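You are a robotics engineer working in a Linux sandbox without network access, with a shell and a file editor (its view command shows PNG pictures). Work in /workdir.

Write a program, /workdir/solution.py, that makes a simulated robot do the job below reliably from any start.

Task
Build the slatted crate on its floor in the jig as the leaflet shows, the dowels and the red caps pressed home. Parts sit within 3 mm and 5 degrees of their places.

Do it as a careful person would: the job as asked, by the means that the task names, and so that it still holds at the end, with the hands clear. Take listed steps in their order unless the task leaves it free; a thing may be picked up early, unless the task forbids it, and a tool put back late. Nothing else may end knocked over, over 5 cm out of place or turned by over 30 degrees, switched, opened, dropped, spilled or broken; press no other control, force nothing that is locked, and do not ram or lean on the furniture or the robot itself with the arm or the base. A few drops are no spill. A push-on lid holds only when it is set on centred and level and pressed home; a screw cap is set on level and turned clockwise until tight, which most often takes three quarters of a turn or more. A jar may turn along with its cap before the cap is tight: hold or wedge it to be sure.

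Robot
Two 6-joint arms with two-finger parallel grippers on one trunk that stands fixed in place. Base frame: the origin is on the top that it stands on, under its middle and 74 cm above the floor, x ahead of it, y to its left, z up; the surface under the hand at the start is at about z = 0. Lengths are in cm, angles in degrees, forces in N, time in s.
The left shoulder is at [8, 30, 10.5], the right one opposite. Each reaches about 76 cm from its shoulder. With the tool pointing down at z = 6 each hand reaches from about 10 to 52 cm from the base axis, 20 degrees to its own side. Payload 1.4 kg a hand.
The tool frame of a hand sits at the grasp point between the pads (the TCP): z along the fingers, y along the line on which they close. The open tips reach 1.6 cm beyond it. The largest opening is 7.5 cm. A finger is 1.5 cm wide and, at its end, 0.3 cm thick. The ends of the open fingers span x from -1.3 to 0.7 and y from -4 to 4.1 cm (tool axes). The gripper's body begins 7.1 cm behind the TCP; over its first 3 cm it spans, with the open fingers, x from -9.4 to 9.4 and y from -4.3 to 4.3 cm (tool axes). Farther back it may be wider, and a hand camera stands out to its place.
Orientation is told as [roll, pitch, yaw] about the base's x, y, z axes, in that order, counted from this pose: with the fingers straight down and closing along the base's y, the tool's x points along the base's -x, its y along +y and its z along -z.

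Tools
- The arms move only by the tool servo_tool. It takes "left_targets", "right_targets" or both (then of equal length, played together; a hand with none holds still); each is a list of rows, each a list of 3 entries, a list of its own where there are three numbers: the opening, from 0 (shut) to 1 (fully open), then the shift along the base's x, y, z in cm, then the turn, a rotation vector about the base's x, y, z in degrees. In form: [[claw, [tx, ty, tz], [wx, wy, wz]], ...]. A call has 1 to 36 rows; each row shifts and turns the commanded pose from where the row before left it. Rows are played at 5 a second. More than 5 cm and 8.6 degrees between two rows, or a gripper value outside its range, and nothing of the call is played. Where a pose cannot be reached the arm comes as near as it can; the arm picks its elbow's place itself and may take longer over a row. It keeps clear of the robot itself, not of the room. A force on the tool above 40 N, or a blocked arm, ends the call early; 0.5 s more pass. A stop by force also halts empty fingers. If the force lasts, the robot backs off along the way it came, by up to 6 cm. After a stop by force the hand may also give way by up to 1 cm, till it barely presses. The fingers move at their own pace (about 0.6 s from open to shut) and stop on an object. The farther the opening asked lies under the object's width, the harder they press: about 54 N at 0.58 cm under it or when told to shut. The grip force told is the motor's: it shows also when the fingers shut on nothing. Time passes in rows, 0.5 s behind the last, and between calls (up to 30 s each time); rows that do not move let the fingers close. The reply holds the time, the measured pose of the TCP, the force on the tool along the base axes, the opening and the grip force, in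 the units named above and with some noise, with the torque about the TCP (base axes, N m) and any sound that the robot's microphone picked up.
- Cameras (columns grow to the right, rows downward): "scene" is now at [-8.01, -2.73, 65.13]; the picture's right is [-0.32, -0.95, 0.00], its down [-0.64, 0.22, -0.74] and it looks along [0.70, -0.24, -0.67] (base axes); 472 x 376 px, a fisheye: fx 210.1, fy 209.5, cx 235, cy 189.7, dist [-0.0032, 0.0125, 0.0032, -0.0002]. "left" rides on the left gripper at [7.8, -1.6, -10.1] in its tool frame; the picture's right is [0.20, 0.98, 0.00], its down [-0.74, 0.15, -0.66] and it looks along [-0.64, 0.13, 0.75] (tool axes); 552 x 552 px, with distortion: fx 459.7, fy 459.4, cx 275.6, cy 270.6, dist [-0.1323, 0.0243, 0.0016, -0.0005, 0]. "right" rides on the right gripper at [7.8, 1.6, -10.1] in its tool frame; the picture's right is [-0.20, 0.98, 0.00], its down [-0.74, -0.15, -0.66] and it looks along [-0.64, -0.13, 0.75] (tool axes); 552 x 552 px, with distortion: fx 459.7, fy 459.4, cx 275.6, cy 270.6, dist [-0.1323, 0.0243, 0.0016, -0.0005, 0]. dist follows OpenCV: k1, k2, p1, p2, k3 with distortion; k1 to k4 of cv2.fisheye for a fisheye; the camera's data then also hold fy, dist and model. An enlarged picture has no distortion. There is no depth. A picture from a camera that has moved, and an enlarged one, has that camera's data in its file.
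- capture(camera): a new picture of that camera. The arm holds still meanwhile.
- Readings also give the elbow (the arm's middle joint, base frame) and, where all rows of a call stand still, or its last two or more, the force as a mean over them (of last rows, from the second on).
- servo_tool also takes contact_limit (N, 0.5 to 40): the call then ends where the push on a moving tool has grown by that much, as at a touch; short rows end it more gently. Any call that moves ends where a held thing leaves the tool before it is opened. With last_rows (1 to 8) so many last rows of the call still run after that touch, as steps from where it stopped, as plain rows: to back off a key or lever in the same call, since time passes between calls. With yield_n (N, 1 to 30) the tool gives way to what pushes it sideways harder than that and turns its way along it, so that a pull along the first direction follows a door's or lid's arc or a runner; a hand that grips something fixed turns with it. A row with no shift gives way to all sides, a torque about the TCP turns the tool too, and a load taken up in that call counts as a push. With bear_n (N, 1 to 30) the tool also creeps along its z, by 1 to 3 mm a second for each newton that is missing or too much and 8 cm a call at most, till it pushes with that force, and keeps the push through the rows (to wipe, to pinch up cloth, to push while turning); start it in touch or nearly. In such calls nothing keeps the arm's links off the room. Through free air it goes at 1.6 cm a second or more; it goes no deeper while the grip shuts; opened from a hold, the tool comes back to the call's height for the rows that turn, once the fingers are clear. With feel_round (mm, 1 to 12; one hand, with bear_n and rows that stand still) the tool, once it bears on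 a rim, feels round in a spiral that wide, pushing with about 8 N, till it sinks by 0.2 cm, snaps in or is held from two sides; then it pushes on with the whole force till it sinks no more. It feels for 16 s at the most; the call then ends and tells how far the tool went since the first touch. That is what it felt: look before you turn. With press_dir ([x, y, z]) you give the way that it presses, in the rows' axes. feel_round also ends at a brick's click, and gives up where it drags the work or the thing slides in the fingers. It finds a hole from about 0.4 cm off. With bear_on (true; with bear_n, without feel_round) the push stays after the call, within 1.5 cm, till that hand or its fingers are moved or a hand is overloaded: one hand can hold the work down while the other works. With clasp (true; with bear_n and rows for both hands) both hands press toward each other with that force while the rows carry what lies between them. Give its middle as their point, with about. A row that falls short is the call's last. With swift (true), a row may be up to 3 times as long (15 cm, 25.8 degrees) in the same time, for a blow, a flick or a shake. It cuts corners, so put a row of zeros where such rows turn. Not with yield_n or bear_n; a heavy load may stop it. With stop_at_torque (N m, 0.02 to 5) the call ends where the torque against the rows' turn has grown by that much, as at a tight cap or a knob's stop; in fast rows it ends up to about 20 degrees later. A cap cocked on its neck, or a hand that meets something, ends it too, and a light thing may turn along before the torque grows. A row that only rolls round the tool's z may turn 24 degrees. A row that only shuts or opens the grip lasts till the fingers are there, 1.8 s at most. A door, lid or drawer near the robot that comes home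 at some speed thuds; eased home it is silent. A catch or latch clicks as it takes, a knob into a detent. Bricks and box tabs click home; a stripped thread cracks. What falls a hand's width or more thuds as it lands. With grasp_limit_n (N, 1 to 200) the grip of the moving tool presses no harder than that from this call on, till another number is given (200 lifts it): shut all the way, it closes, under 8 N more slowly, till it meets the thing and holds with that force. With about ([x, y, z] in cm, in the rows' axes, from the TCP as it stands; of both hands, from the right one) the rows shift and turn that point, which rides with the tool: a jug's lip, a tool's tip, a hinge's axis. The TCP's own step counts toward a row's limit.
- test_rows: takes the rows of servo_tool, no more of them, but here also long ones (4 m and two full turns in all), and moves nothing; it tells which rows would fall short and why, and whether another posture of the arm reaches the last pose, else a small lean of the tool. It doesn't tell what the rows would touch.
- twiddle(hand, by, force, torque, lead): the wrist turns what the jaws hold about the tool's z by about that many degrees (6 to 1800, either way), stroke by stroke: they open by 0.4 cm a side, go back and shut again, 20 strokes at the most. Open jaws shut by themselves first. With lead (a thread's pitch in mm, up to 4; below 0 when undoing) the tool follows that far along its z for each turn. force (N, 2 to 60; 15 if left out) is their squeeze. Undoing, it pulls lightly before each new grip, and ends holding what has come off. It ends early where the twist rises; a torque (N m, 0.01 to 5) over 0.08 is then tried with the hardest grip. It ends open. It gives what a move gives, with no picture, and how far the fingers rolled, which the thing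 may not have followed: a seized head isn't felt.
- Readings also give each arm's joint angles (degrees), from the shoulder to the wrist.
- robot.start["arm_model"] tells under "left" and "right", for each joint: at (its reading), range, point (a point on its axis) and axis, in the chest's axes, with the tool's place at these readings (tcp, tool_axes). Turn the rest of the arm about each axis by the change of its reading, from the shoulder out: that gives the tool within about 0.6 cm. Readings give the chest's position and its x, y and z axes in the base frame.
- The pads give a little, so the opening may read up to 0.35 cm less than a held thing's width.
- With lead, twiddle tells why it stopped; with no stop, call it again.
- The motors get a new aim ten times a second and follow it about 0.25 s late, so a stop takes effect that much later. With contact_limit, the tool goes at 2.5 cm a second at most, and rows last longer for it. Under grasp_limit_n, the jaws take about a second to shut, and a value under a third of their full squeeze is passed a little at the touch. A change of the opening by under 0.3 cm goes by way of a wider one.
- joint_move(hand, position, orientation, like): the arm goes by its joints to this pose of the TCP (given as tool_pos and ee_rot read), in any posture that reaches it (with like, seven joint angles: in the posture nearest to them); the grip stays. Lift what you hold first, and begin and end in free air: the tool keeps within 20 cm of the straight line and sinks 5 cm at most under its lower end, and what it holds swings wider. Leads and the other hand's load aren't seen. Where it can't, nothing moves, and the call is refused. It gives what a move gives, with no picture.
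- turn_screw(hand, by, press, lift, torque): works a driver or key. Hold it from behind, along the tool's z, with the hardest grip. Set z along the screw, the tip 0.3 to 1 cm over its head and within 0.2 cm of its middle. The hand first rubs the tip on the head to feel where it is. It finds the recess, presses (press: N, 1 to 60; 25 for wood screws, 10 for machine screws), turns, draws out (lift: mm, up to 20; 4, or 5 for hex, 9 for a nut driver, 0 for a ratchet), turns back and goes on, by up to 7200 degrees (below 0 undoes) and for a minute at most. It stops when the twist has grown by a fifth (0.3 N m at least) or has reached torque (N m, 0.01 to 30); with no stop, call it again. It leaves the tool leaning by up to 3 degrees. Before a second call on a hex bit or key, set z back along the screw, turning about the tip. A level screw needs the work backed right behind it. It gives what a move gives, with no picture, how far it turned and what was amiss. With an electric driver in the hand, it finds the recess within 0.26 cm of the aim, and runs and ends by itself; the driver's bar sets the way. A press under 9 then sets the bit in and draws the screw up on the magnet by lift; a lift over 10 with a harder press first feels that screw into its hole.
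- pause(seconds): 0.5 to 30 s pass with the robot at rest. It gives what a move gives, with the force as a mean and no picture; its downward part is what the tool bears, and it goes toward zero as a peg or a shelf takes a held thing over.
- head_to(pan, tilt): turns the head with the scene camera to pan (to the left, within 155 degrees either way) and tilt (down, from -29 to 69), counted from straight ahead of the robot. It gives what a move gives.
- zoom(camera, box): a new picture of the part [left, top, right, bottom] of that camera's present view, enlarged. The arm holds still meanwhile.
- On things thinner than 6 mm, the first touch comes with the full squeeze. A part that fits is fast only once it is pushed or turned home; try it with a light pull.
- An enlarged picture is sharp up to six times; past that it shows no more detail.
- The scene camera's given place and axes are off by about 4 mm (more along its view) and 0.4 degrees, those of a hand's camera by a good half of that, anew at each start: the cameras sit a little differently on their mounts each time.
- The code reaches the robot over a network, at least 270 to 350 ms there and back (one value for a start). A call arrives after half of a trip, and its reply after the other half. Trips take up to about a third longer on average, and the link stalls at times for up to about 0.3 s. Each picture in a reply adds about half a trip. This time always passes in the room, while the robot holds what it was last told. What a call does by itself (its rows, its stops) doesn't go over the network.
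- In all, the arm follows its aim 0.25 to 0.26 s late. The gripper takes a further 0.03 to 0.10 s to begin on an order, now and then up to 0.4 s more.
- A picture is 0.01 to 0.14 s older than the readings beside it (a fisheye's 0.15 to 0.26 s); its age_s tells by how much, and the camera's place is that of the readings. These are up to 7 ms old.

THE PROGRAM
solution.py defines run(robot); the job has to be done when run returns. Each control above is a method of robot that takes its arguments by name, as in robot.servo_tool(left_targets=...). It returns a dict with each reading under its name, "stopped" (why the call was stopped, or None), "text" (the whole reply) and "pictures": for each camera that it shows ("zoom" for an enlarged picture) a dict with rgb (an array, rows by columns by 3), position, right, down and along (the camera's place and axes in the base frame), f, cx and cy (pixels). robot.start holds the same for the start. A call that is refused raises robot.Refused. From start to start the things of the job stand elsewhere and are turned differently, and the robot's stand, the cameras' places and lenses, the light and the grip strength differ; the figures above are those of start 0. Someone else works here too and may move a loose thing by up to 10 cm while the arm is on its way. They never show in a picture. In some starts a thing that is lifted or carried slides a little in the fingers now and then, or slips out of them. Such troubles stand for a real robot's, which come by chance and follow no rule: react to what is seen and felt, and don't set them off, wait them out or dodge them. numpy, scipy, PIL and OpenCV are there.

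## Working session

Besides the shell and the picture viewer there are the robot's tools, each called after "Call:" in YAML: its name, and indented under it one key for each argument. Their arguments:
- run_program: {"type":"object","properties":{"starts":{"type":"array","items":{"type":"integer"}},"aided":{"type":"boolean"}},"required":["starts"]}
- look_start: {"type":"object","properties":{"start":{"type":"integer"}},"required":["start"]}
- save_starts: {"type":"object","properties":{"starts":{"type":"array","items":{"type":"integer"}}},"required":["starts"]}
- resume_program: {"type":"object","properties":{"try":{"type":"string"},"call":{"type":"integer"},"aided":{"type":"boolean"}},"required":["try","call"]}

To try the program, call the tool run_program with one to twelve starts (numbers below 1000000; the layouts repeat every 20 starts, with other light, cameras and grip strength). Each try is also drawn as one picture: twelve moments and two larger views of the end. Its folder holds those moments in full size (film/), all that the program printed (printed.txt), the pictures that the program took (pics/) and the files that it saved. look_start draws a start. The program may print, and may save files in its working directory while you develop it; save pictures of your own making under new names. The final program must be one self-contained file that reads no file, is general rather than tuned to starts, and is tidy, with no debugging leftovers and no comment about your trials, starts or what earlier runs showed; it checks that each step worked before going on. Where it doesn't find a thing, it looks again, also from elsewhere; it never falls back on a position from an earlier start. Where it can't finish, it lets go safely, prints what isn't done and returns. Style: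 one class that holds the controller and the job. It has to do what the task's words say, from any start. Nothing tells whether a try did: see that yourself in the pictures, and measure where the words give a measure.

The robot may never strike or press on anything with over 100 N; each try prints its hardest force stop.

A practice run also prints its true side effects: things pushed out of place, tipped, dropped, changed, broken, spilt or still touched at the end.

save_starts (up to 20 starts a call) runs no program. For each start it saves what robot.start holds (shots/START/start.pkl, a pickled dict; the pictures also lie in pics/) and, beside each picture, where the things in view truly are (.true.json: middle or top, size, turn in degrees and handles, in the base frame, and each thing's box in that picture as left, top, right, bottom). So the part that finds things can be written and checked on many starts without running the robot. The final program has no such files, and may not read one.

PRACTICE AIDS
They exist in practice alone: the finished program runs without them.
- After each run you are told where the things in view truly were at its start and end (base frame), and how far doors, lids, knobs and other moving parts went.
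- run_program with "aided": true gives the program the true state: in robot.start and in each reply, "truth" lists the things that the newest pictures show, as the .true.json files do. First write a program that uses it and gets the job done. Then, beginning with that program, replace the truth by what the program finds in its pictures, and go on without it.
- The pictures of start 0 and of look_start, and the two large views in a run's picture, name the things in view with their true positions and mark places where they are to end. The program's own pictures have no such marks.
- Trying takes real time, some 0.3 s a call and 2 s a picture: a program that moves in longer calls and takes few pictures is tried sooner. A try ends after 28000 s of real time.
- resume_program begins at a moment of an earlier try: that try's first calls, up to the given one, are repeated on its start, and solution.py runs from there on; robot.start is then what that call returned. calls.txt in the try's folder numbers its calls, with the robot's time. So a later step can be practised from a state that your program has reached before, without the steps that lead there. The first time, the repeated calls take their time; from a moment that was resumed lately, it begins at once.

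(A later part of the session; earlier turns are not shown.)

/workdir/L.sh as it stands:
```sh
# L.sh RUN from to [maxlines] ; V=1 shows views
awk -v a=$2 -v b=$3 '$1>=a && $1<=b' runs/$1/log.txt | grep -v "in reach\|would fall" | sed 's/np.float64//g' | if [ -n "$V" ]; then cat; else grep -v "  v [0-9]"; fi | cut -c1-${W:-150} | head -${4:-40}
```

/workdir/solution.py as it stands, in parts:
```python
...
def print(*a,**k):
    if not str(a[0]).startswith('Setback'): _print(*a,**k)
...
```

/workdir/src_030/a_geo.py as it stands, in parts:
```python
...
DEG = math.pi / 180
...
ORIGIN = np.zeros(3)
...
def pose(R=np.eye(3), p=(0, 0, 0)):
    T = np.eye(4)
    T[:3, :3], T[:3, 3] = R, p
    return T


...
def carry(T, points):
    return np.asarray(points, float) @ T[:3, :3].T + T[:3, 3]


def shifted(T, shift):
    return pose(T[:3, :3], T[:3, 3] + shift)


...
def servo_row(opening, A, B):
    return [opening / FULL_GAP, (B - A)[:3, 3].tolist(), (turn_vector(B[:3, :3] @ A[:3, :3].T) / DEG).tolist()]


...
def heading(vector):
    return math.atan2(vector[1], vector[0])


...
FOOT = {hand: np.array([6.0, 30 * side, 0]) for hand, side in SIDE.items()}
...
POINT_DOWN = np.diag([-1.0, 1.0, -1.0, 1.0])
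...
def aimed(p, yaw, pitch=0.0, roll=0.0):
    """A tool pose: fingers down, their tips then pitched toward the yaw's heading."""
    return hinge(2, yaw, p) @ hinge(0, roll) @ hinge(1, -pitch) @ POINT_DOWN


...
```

```bash
cd /workdir && grep -n "rake\|SETBACK" runs/030_*603*/log.txt | head -30; grep -n "  rake" runs/02[0-9]_*/log.txt runs/030_*/log.txt | cut -c1-200 | head -40
```

```text
37:77    slow plan_rake 9
38:77 rake 4 t 156.4
43:86   rake 10.76793079670573 [  4.8 -17.9   0. ] [10.9 -8.1  3.6] [ 5.2 -6.6  3.6] [2.5 9.4 2.1]
54:112 SETBACK the left arm stopped (out of reach) @ rake_out find_lost locate park travel go_along follow play
758:997 SETBACK the cap isn't where it was @ fit deliver fetch pick check_lying
877:1135 SETBACK the left arm stopped (stopped in row 5 (left hand): the force on the tool passed its limit at 45 N (the readings are from after the stop) (hand on the robot's body); the commanded pose is now the measured one) @ fit deliver fetch pick glide follow play
904:1163 SETBACK the right arm stopped (stopped in row 7 (right hand): the force on the tool passed its limit at 46 N (the readings are from after the stop) (hand on the robot's body); the commanded pose is now the measured one) @ fit deliver fetch pick glide follow play
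930:1187 SETBACK the right arm stopped (stopped in row 7 (right hand): the force on the tool passed its limit at 47 N (the readings are from after the stop) (hand on the robot's body); the commanded pose is now the measured one) @ fit deliver fetch pick glide follow play
962:1218 SETBACK the right arm stopped (out of reach) @ fit deliver fetch pick glide follow play
992:1246 SETBACK the right arm stopped (stopped in row 8 (right hand): the force on the tool passed its limit at 55 N (the readings are from after the stop) (hand on the robot's body); the commanded pose is now the measured one) @ fit deliver fetch pick glide follow play
1005:1258 SETBACK the right arm stopped (stopped in row 5 (right hand): the force on the tool passed its limit at 48 N (the readings are from after the stop) (hand on the robot's body); the commanded pose is now the measured one) @ fit deliver fetch pick glide follow play
1038:1290 SETBACK the right arm stopped (out of reach) @ fit deliver fetch pick glide follow play
1069:1319 SETBACK the right arm stopped (stopped in row 8 (right hand): the force on the tool passed its limit at 51 N (the readings are from after the stop) (hand on the robot's body); the commanded pose is now the measured one) @ fit deliver fetch pick glide follow play
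runs/024_start404/log.txt:42:90   rake 8.691273898172174 [15.3 27.3  0. ] [23.8 33.   5.6] [25.1 28.3  5.6] [-9.  -2.4 -3.7]
runs/024_start408/log.txt:40:89   rake 2.9164061058913466 [10.8 19.   0. ] [20.  14.5  5.6] [13.7  8.2  5.6] [-6.6  6.6 -3.7]
runs/024_start408/log.txt:51:112   rake 3.0456087723216854 [15.8 29.5  0. ] [24.3 35.2  4.2] [26.8 25.7  4.2] [-9.3 -2.5 -2.6]
runs/024_start414/log.txt:40:85   rake 4.503602179503574 [13.2 32.4  0. ] [23.4 31.7  4.2] [19.3 47.   4.2] [9.3 2.5 2.6]
runs/027_start501/log.txt:48:91   rake 2.35534991980898 [11.8 20.8  0. ] [13.8 10.7  4.2] [23.2 16.2  4.2] [-4.8  8.4 -2.6]
runs/027_start501/log.txt:65:125   rake 2.3062435812195794 [11.8 20.7  1.6] [11.2 10.5  4.2] [19.8 12.8  4.2] [-2.5  9.3 -2.6]
runs/027_start501/log.txt:82:154   rake 2.3467556717782516 [11.9 20.9  0. ] [13.8 10.8  4.2] [23.3 16.3  4.2] [-4.8  8.4 -2.6]
runs/027_start501/log.txt:103:188   rake 3.6654618229660674 [13.1 22.5  1.6] [23.3 23.2  4.2] [21.  14.6  4.2] [-9.3  2.5 -2.6]
runs/027_start503/log.txt:42:85   rake 3.7741090816943776 [  4.8 -17.8   0. ] [ 14.  -13.3   3.2] [10.5 -9.8  3.2] [7.  7.  1.7]
runs/027_start503/log.txt:74:142   rake 3.7434062743658743 [  5.  -17.8   0. ] [ 14.2 -13.3   3.2] [ 9.3 -8.4  3.2] [-7.  -7.  -1.7]
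runs/027_start503/log.txt:87:161   rake 3.6830342502152718 [  5.  -17.8   0. ] [ 14.2 -13.3   3.2] [ 9.3 -8.4  3.2] [7.  7.  1.7]
runs/027_start503/log.txt:106:199   rake 3.6636441934244544 [  4.8 -17.7   0. ] [ 14.  -13.2   3.2] [10.5 -9.8  3.2] [7.  7.  1.7]
runs/027_start504/log.txt:57:105   rake 8.65852619438764 [15.4 27.4  0. ] [23.9 33.1  5.6] [25.2 28.4  5.6] [9.  2.4 3.7]
runs/027_start504/log.txt:68:131   rake 11.050556227006512 [16.1 34.5  0. ] [ 8.4 41.2  3.2] [10.  42.2  3.2] [-4.9  8.5  1.7]
runs/027_start504/log.txt:88:161   rake 9.331544577699457 [16.1 34.6 -0.1] [ 8.3 41.5  2.2] [ 9.9 42.4  2.2] [-5.   8.6  0.9]
runs/027_start504/log.txt:109:197   rake 11.783419564131023 [16.1 34.6 -0.1] [10.4 43.1  5.6] [12.2 43.6  5.6] [-2.4  9.   3.7]
runs/027_start506/log.txt:60:132   rake 3.715352874351065 [15.6 33.1  0. ] [20.1 42.3  3.2] [25.7 36.7  3.2] [7.  7.  1.7]
runs/027_start509/log.txt:40:88   rake 4.3202419843392486 [13.9 28.1  0. ] [23.6 24.8  4.2] [23.6 42.7  4.2] [-9.7  0.  -2.6]
runs/027_start512/log.txt:43:89   rake 1.7887076591246316 [ 15.4 -23.6   0. ] [ 12.2 -13.9   3.2] [ 17.1 -13.9   3.2] [-0.  -9.8 -1.7]
runs/027_start512/log.txt:57:116   rake 2.9132352317133616 [ 14.8 -36.9   0. ] [ 24.5 -33.6   5.6] [ 24.5 -42.5   5.6] [-9.3  0.  -3.7]
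runs/027_start519/log.txt:42:88   rake 4.7660778727226605 [12.7 24.3  0. ] [12.  14.1  4.2] [20.6 16.4  4.2] [ 2.5 -9.3  2.6]
runs/027_start519/log.txt:58:126   rake 4.784753375777129 [12.8 24.3  0.1] [12.1 14.1  4.2] [20.7 16.4  4.2] [ 2.5 -9.3  2.6]
runs/027_start519/log.txt:76:160   rake 4.82473684223703 [12.8 24.4  0.1] [12.1 14.1  4.2] [20.7 16.5  4.2] [ 2.5 -9.3  2.6]
runs/027_start519/log.txt:94:193   rake 4.974532881850471 [12.8 24.5  0. ] [12.1 14.2  4.2] [20.7 16.5  4.2] [ 2.5 -9.3  2.6]
runs/027_start519/log.txt:110:226   rake 5.0901607513084635 [12.8 24.5  0. ] [12.1 14.3  4.2] [20.7 16.6  4.2] [ 2.5 -9.3  2.6]
runs/027_start519/log.txt:126:259   rake 5.311092641770285 [12.8 24.6  0. ] [14.8 14.5  4.2] [23.4 19.5  4.2] [ 4.8 -8.4  2.6]
runs/027_start519/log.txt:175:336   rake 5.455736995594766 [12.8 24.7  0. ] [14.8 14.6  4.2] [23.4 19.6  4.2] [ 4.8 -8.4  2.6]
runs/027_start519/log.txt:191:370   rake 5.61250907270345 [12.7 24.9  0. ] [21.3 19.2  5.6] [25.6 35.5  5.6] [ 9.  -2.4  3.7]
runs/030_start601/log.txt:52:96   rake 5.824424093883008 [11.8 20.7  0. ] [19.1 12.7  3.6] [28.  28.2  3.6] [ 8.5 -4.9  2.1]
runs/030_start603/log.txt:43:86   rake 10.76793079670573 [  4.8 -17.9   0. ] [10.9 -8.1  3.6] [ 5.2 -6.6  3.6] [2.5 9.4 2.1]
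runs/030_start604/log.txt:45:95   rake 10.025775776530631 [15.4 27.4  0. ] [23.9 33.1  5.6] [25.2 28.4  5.6] [-9.  -2.4 -3.7]
runs/030_start604/log.txt:61:126   rake 8.69552248212142 [16.1 34.5  0. ] [18.1 24.4  4.2] [19.7 25.4  4.2] [-4.8  8.4 -2.6]
runs/030_start606/log.txt:47:95   rake 5.083191928251558 [15.5 33.3  0. ] [20.  42.4  3.2] [25.6 36.9  3.2] [7.  7.  1.7]
runs/030_start608/log.txt:46:92   rake 5.579310069354528 [10.8 18.9  0. ] [20.  14.4  5.6] [13.7  8.1  5.6] [-6.6  6.6 -3.7]
runs/030_start608/log.txt:62:118   rake 3.936178177810867 [15.8 29.5  0. ] [24.3 35.2  4.2] [26.9 25.6  4.2] [-9.3 -2.5 -2.6]
runs/030_start609/log.txt:48:94   rake 5.538894059563511 [13.9 28.1  0. ] [23.1 22.2  3.6] [26.7 35.7  3.6] [-9.4  2.5 -2.1]
runs/030_start612/log.txt:43:89   rake 2.6548915372528397 [ 15.5 -23.7   0. ] [ 12.2 -14.    3.2] [ 17.1 -14.    3.2] [-0.  -9.8 -1.7]
runs/030_start612/log.txt:60:119   rake 4.381778539719967 [ 14.8 -36.9   0. ] [ 24.6 -33.6   5.6] [ 24.6 -42.5   5.6] [-9.3  0.  -3.7]
runs/030_start614/log.txt:57:101   rake 6.065045416605416 [13.3 32.5  0. ] [22.9 29.2  4.2] [22.9 42.1  4.2] [9.7 0.  2.6]
runs/030_start619/log.txt:43:89   rake 7.02176772830535 [12.8 24.4  0. ] [21.3 18.7  5.6] [26.  36.   5.6] [ 9.  -2.4  3.7]
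```

```bash
cd /workdir && cat mk.py && (cat src/a_geo.py; cat <<'EOF'

def run(robot):
    s=robot.start
    r=Rotation.from_euler('xyz',s['left_ee_rot'],degrees=True).as_matrix()@POINT_DOWN[:3,:3]
    cur=pose(r,s['left_tool_pos'])
    shown=set()
    def ok(p,pitch=40):
        T=aimed(ORIGIN,heading(np.array(p)-FOOT['left']),pitch*DEG); T=shifted(T,np.array(p)-carry(T,(-0.7,0,1.65)))
        t=robot.test_rows(left_targets=[servo_row(0,cur,T)])['text']
        k=''.join(c for c in t if not c.isdigit())
        if k not in shown: shown.add(k); print(p,t[:300])
        return 'no clear posture' not in t and 'body' not in t
    for x in (2,4,6,8,10,11,12):
        row=[]
        for z in (1.5,2.5,3.5,4.5,5.5,6.5,7.5,9):
            a,b=-14,-28
            if not ok((x,a,z)): row.append(None); continue
            for _ in range(6):
                m=(a+b)/2
                if ok((x,m,z)): a=m
                else: b=m
            row.append(round(a,1))
        print('x',x,row)
EOF
) > solution.py
```

```text
import sys,glob,base64,zlib
s=''.join(open(f).read() for f in sorted(glob.glob('/workdir/src/[a-w]_*.py')))
if 'final' in sys.argv: s=''.join(l for l in s.splitlines(True) if '#DEV' not in l)
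else:
    s+=open('/workdir/src/z_dev.py').read()
    for a in sys.argv[1:]:
        if a.endswith('.pkl'): s=s.replace('RESUME=None','RESUME=%r'%base64.b64encode(zlib.compress(open(a,'rb').read())))
        elif a.isdigit(): s=s.replace('STOP_AFTER=99','STOP_AFTER='+a)
        else: s+=open(a).read()
compile(s,'s','exec'); open('/workdir/solution.py','w').write(s); print(len(s.splitlines()),'lines')
```

Call:
run_program:
  starts: [603]
  aided: true

```text
start 603: the program ran to its end; ended at 105 s after 272 calls; force stops 0; side effects: none; picture: runs/031_start603/film.png
truly, at the start (base frame, cm): long drilled slat middle [25.9, 33.9, 0.8], turned -85.0 degrees; long drilled slat middle [37.9, 28.3, 0.8], turned -89.0 degrees; short drilled slat middle [18.7, -22.9, 0.8], turned 171.0 degrees; short drilled slat middle [48.5, -26.0, 0.8], turned -91.0 degrees; green slat middle [15.9, 23.3, 0.8], turned -85.0 degrees; green slat middle [43.7, 30.3, 0.8], turned -94.0 degrees; short drilled slat middle [13.5, -1.9, 0.8], turned -58.0 degrees; short drilled slat middle [37.3, -27.1, 0.8], turned -117.0 degrees; long drilled slat middle [50.2, 30.2, 0.8], turned -91.0 degrees; long drilled slat middle [32.4, 33.7, 0.8], turned -89.0 degrees; crate handle middle [35.3, -46.5, 2.3], turned -179.0 degrees; crate handle middle [57.1, -20.4, 2.3], turned 119.0 degrees; corner dowel middle [33.8, -41.0, 6.8], turned -90.0 degrees; corner dowel middle [38.8, -41.0, 6.8], turned -90.0 degrees; dowel cap middle [20.6, -15.2, 1.1], turned -36.0 degrees; dowel cap middle [28.0, -15.9, 1.1], turned 83.0 degrees
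truly, at the end (base frame, cm): long drilled slat middle [25.9, 33.9, 0.8], turned -85.0 degrees; long drilled slat middle [37.9, 28.3, 0.8], turned -89.0 degrees; short drilled slat middle [18.7, -22.9, 0.8], turned 171.0 degrees; short drilled slat middle [48.5, -26.0, 0.8], turned -91.0 degrees; green slat middle [15.9, 23.3, 0.8], turned -85.0 degrees; green slat middle [43.7, 30.3, 0.8], turned -94.0 degrees; short drilled slat middle [13.5, -1.9, 0.8], turned -58.0 degrees; short drilled slat middle [37.3, -27.1, 0.8], turned -117.0 degrees; long drilled slat middle [50.2, 30.2, 0.8], turned -91.0 degrees; long drilled slat middle [32.4, 33.7, 0.8], turned -89.0 degrees; crate handle middle [35.3, -46.5, 2.3], turned -179.0 degrees; crate handle middle [57.1, -20.4, 2.3], turned 119.0 degrees; corner dowel middle [33.8, -41.0, 6.8], turned -90.0 degrees; corner dowel middle [38.8, -41.0, 6.8], turned -90.0 degrees; dowel cap middle [20.6, -15.2, 1.1], turned -36.0 degrees; dowel cap middle [28.0, -15.9, 1.1], turned 83.0 degrees
(2, -14, 1.5) left hand would fall short: row 1 (row 1: the arm would meet the robot's body; short by 10.0 cm and 18.0 degrees; no clear posture reaches the last pose from here; it does with the tool turned by [2.0, 23.0, -19.0] degrees about the base axes)
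x 2 [None, None, None, None, None, None, None, None]
(4, -14, 7.5) every row is in reach
(4, -24.5, 7.5) left hand would fall short: row 1 (row 1: the arm would meet the other arm; short by 0.6 cm and 1.0 degrees; no clear posture reaches the last pose from here; it does with the tool turned by [0.0, -11.0, 10.0] degrees about the base axes)
x 4 [None, None, None, None, None, None, -24.1, -23.8]
(6, -24.5, 6.5) left hand would fall short: row 1 (row 1: the arm would meet the robot's body; short by 1.8 cm and 3.0 degrees; no clear posture reaches the last pose from here; it does with the tool turned by [-30.0, 0.0, 0.0] degrees about the base axes)
x 6 [None, None, None, None, None, -21.7, -24.3, -24.3]
(8, -14, 1.5) left hand would fall short: row 1 (row 1: the arm would meet the robot's body; short by 1.8 cm and 3.0 degrees; no clear posture reaches the last pose from here; it does with the tool turned by [-1.0, 11.0, -10.0] degrees about the base axes)
(8, -21.0, 2.5) left hand would fall short: row 1 (row 1: the arm would meet the robot's body; short by 3.6 cm and 6.0 degrees; no clear posture reaches the last pose from here)
(8, -26.25, 7.5) left hand would fall short: row 1 (row 1: the arm would meet the other arm; short by 2.9 cm and 4.0 degrees; no clear posture reaches the last pose from here; it does with the tool turned by [-22.0, 16.0, -14.0] degrees about the base axes)
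(8, -26.25, 9) left hand would fall short: row 1 (row 1: the arm would meet the other arm; short by 2.6 cm and 4.0 degrees; no clear posture reaches the last pose from here)
(8, -25.375, 9) left hand would fall short: row 1 (row 1: the arm would meet the other arm; short by 1.2 cm and 2.0 degrees; no clear posture reaches the last pose from here; it does with the tool turned by [-15.0, -1.0, 0.0] degrees about the base axes)
x 8 [None, -18.8, -18.8, -18.8, -18.8, -19.9, -24.5, -24.5]
x 10 [-18.4, -18.4, -18.4, -18.4, -18.4, -19.5, -23.8, -23.8]
x 11 [-18.2, -18.4, -18.4, -18.4, -18.4, -19.5, -23.6, -23.6]
x 12 [-18.4, -18.6, -18.6, -18.6, -18.6, -19.7, -23.6, -23.6]
```

```bash
cd /workdir && (cat src/a_geo.py; cat <<'EOF'

def run(robot):
    s=robot.start
    def ok(hand,p,pitch=25,yaw=0):
        cur=pose(Rotation.from_euler('xyz',s[hand+'_ee_rot'],degrees=True).as_matrix()@POINT_DOWN[:3,:3],s[hand+'_tool_pos'])
        T=aimed(ORIGIN,heading(np.array(p)-FOOT[hand])+yaw*DEG,pitch*DEG); T=shifted(T,np.array(p)-carry(T,(0.65,0,1.65)))
        t=robot.test_rows(**{hand+'_targets':[servo_row(0,cur,T)]})['text']
        return ('no clear posture' not in t), ('B' if 'body' in t else 'A' if 'other arm' in t else '?')
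    def bis(hand,a,b,n=6,**k):
        a,b=np.array(a,float),np.array(b,float); g,w=ok(hand,a,**k)
        if not g: return 'start '+w
        why=''
        for _ in range(n):
            m=(a+b)/2; g,w=ok(hand,m,**k)
            if g: a=m
            else: b=m; why=w
        return a.round(2).tolist(),why
    for hand,s_ in (('left',-1),('right',1)):
        for x in (3,5,7,9,10,11,12,13,14):
            print(hand,'top',bis(hand,(x,s_*20.5,9),(x,s_*20.5,1),pitch=40))
        for y in (20.5,22): print(hand,'front',bis(hand,(18,s_*y,4.8),(8,s_*y,4.8),pitch=40))
    for y in (26,30,34,38): print('front',bis('left',(19,-y,4.8),(8,-y,4.8),pitch=40,yaw=-25))
    for p in (20,30,40): print('side',p,bis('left',(9,-14,4.8),(9,-22,4.8),pitch=p))
EOF
) > solution.py
```

```text
(no output)
```

Call:
run_program:
  starts: [603]
  aided: true

```text
start 603: the program ran to its end; ended at 70 s after 179 calls; force stops 0; side effects: none; picture: runs/032_start603/film.png
truly, at the start (base frame, cm): long drilled slat middle [25.9, 33.9, 0.8], turned -85.0 degrees; long drilled slat middle [37.9, 28.3, 0.8], turned -89.0 degrees; short drilled slat middle [18.7, -22.9, 0.8], turned 171.0 degrees; short drilled slat middle [48.5, -26.0, 0.8], turned -91.0 degrees; green slat middle [15.9, 23.3, 0.8], turned -85.0 degrees; green slat middle [43.7, 30.3, 0.8], turned -94.0 degrees; short drilled slat middle [13.5, -1.9, 0.8], turned -58.0 degrees; short drilled slat middle [37.3, -27.1, 0.8], turned -117.0 degrees; long drilled slat middle [50.2, 30.2, 0.8], turned -91.0 degrees; long drilled slat middle [32.4, 33.7, 0.8], turned -89.0 degrees; crate handle middle [35.3, -46.5, 2.3], turned -179.0 degrees; crate handle middle [57.1, -20.4, 2.3], turned 119.0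 degrees; corner dowel middle [33.8, -41.0, 6.8], turned -90.0 degrees; corner dowel middle [38.8, -41.0, 6.8], turned -90.0 degrees; dowel cap middle [20.6, -15.2, 1.1], turned -36.0 degrees; dowel cap middle [28.0, -15.9, 1.1], turned 83.0 degrees
truly, at the end (base frame, cm): long drilled slat middle [25.9, 33.9, 0.8], turned -85.0 degrees; long drilled slat middle [37.9, 28.3, 0.8], turned -89.0 degrees; short drilled slat middle [18.7, -22.9, 0.8], turned 171.0 degrees; short drilled slat middle [48.5, -26.0, 0.8], turned -91.0 degrees; green slat middle [15.9, 23.3, 0.8], turned -85.0 degrees; green slat middle [43.7, 30.3, 0.8], turned -94.0 degrees; short drilled slat middle [13.5, -1.9, 0.8], turned -58.0 degrees; short drilled slat middle [37.3, -27.1, 0.8], turned -117.0 degrees; long drilled slat middle [50.2, 30.2, 0.8], turned -91.0 degrees; long drilled slat middle [32.4, 33.7, 0.8], turned -89.0 degrees; crate handle middle [35.3, -46.5, 2.3], turned -179.0 degrees; crate handle middle [57.1, -20.4, 2.3], turned 119.0 degrees; corner dowel middle [33.8, -41.0, 6.8], turned -90.0 degrees; corner dowel middle [38.8, -41.0, 6.8], turned -90.0 degrees; dowel cap middle [20.6, -15.2, 1.1], turned -36.0 degrees; dowel cap middle [28.0, -15.9, 1.1], turned 83.0 degrees
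left top ([3.0, -20.5, 5.88], 'B')
left top ([5.0, -20.5, 5.88], 'B')
left top ([7.0, -20.5, 5.88], 'B')
left top ([9.0, -20.5, 5.88], 'B')
left top ([10.0, -20.5, 5.88], 'B')
left top ([11.0, -20.5, 5.88], 'B')
left top ([12.0, -20.5, 5.88], 'B')
left top ([13.0, -20.5, 5.88], 'B')
left top ([14.0, -20.5, 5.25], 'B')
left front ([14.09, -20.5, 4.8], 'B')
left front ([14.72, -22.0, 4.8], 'B')
right top ([3.0, 20.5, 5.88], 'B')
right top ([5.0, 20.5, 5.88], 'B')
right top ([7.0, 20.5, 5.88], 'B')
right top ([9.0, 20.5, 5.88], 'B')
right top ([10.0, 20.5, 5.88], 'B')
right top ([11.0, 20.5, 5.88], 'B')
right top ([12.0, 20.5, 5.88], 'B')
right top ([13.0, 20.5, 5.88], 'B')
right top ([14.0, 20.5, 5.25], 'B')
right front ([14.25, 20.5, 4.8], 'B')
right front ([14.56, 22.0, 4.8], 'B')
front start A
front start A
front start A
front start ?
side 20 ([9.0, -17.25, 4.8], 'B')
side 30 ([9.0, -17.38, 4.8], 'B')
side 40 ([9.0, -17.62, 4.8], 'B')
```

```bash
cd /workdir && W=230 sh L.sh 030_start614 695 800 30; grep -n "pick .* short \[ *[45]\." runs/0[12]*14/log.txt | cut -c1-220; cat c60.py | head -30
```

```text
696    slow plan_fetch 5
696 pick left short [  4.6 -18.5   0.8] cost 6.2 gap 3.6 at [-5.5  0.1  1.4] pitch/roll [29.9 -6. ] q [  92.   46.   64.   71.   58. -103.]
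712    ! ['stopped in row 7 (left hand): the held thing left the tool; the commanded pose is now the measured one']
712 SETBACK the left arm stopped (stopped in row 7 (left hand): the held thing left the tool; the commanded pose is now the measured one) @ fit deliver bring carry_to travel go_along follow play
715 fit [('short', [0, 2], 4.8)] === t 1239.0 real 1478
716 locate short [ 12.8 -18.9   6.5]
724   located short 43.01562318248396 [  6.5 -19.2   1.2] [-1.   0.1  0. ] [0.1 1.  0. ] 0.5042673224482345
724 pick right short [ 55.1 -15.7   0.8] cost 1.5 gap 4.4 at [-0.3  0.   1.3] pitch/roll [20.   0.1] q [ 14.  60.  41.  74.  71. -69.]
732 set_down right
741 pick left short [24.1  0.1  0.8] cost 0.2 gap 4.4 at [-0.2  0.   1.2] pitch/roll [10.  0.] q [ 57.  20. 105.  48.  95.  35.]
761     v load [(0.46), (0.66)]
761 insert left
765   settled [-0.   0.3 -0.1]
768     v load [(0.4), (0.66)]
768   line_up [ 0.3  0.1 -0.2] [ 0.3  0.1 -0. ]
769   feed [-0.9  0.  -0.5] [2.1, -0.1, 2.3]
770   entered 0 [-1.2 -0.2 -5.2]
770 insert left
772   settled [-0.3  0.   0.5]
775     v load [(0.51), (0.65)]
775   line_up [-0.2  0.1  0.6] [ 0.1 -0.   0.1]
776   feed [0.1 0.2 0.7] [-5.1, -0.6, 0.3]
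779     v load [(0.55), (0.66)]
779   entered 2 [ 0.2  0.2 -4.1]
779   entered 0 [ -0.9   0.2 -16.7]
781   let down 0.4 [ 0.1 -0.1  1.1] [-1.9, 0.1, -0.8]
787   home [(0.64), (0.82), (0.52)] [ 0.  -0.  -0.2] [ 0.1  0.3 -0.1]
787 fit [('short', [1, 3], 4.8)] === t 1395.4 real 1644
787 fit [('short', [1, 3], 4.8)] === t 1395.4 real 1645
788 fit [('short', [1, 3], 4.8)] === t 1395.4 real 1647
runs/018_start214/log.txt:425:694 pick left short [  4.5 -18.5   0.8] cost 2.4 gap 4.4 at [-4.1  0.   1.2] pitch/roll [3. 0.] q [92. 52. 54. 74. 91. 79.]
runs/018_start214/log.txt:430:701 pick left short [  4.5 -18.5   0.8] cost 2.4 gap 4.4 at [-4.1 -0.   1.2] pitch/roll [2.9 0. ] q [92. 52. 53. 74. 91. 79.]
runs/018_start214/log.txt:435:706 pick left short [  4.4 -18.5   0.8] cost 2.4 gap 4.4 at [-4.1  0.   1.2] pitch/roll [2.9 0. ] q [92. 52. 54. 74. 91. 79.]
runs/018_start214/log.txt:440:711 pick left short [  4.4 -18.5   0.8] cost 2.4 gap 4.4 at [-4.1  0.   1.2] pitch/roll [2.9 0. ] q [92. 52. 54. 74. 91. 79.]
runs/018_start214/log.txt:445:716 pick left short [  4.4 -18.5   0.8] cost 2.4 gap 4.4 at [-4.1 -0.   1.2] pitch/roll [2.9 0. ] q [92. 52. 53. 74. 91. 79.]
runs/018_start214/log.txt:450:721 pick left short [  4.4 -18.5   0.8] cost 2.4 gap 4.4 at [-4.1  0.   1.2] pitch/roll [2.9 0. ] q [92. 52. 53. 74. 91. 79.]
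runs/022_start314/log.txt:476:697 pick left short [  4.4 -18.4   0.8] cost 3.7 gap 3.6 at [-3.6  0.1  1.5] pitch/roll [24.9 -6. ] q [  92.   46.   63.   70.   63. -102.]
from dry import *
ims=[]
for k in sys.argv[1:]:
    d=rig(f'v/st_{k}.pkl'); t=time.time(); C=[c for c in d.loose('cap') if elbow_room(c.T[:3,3]*[1,1,0])<0]
    if not C: continue
    d.out=io.StringIO(); d.rake_out()
    print(k,len(C),'left',sum(elbow_room(c.T[:3,3]*[1,1,0])<0 for c in C),'cpu',round(time.time()-t),''.join(d.S.ev)); print(''.join(l for l in d.out.getvalue().splitlines(True) if 'rake' in l and 'slow' not in l and 't ' not in l or 'pick' in l),end='',flush=True)
```

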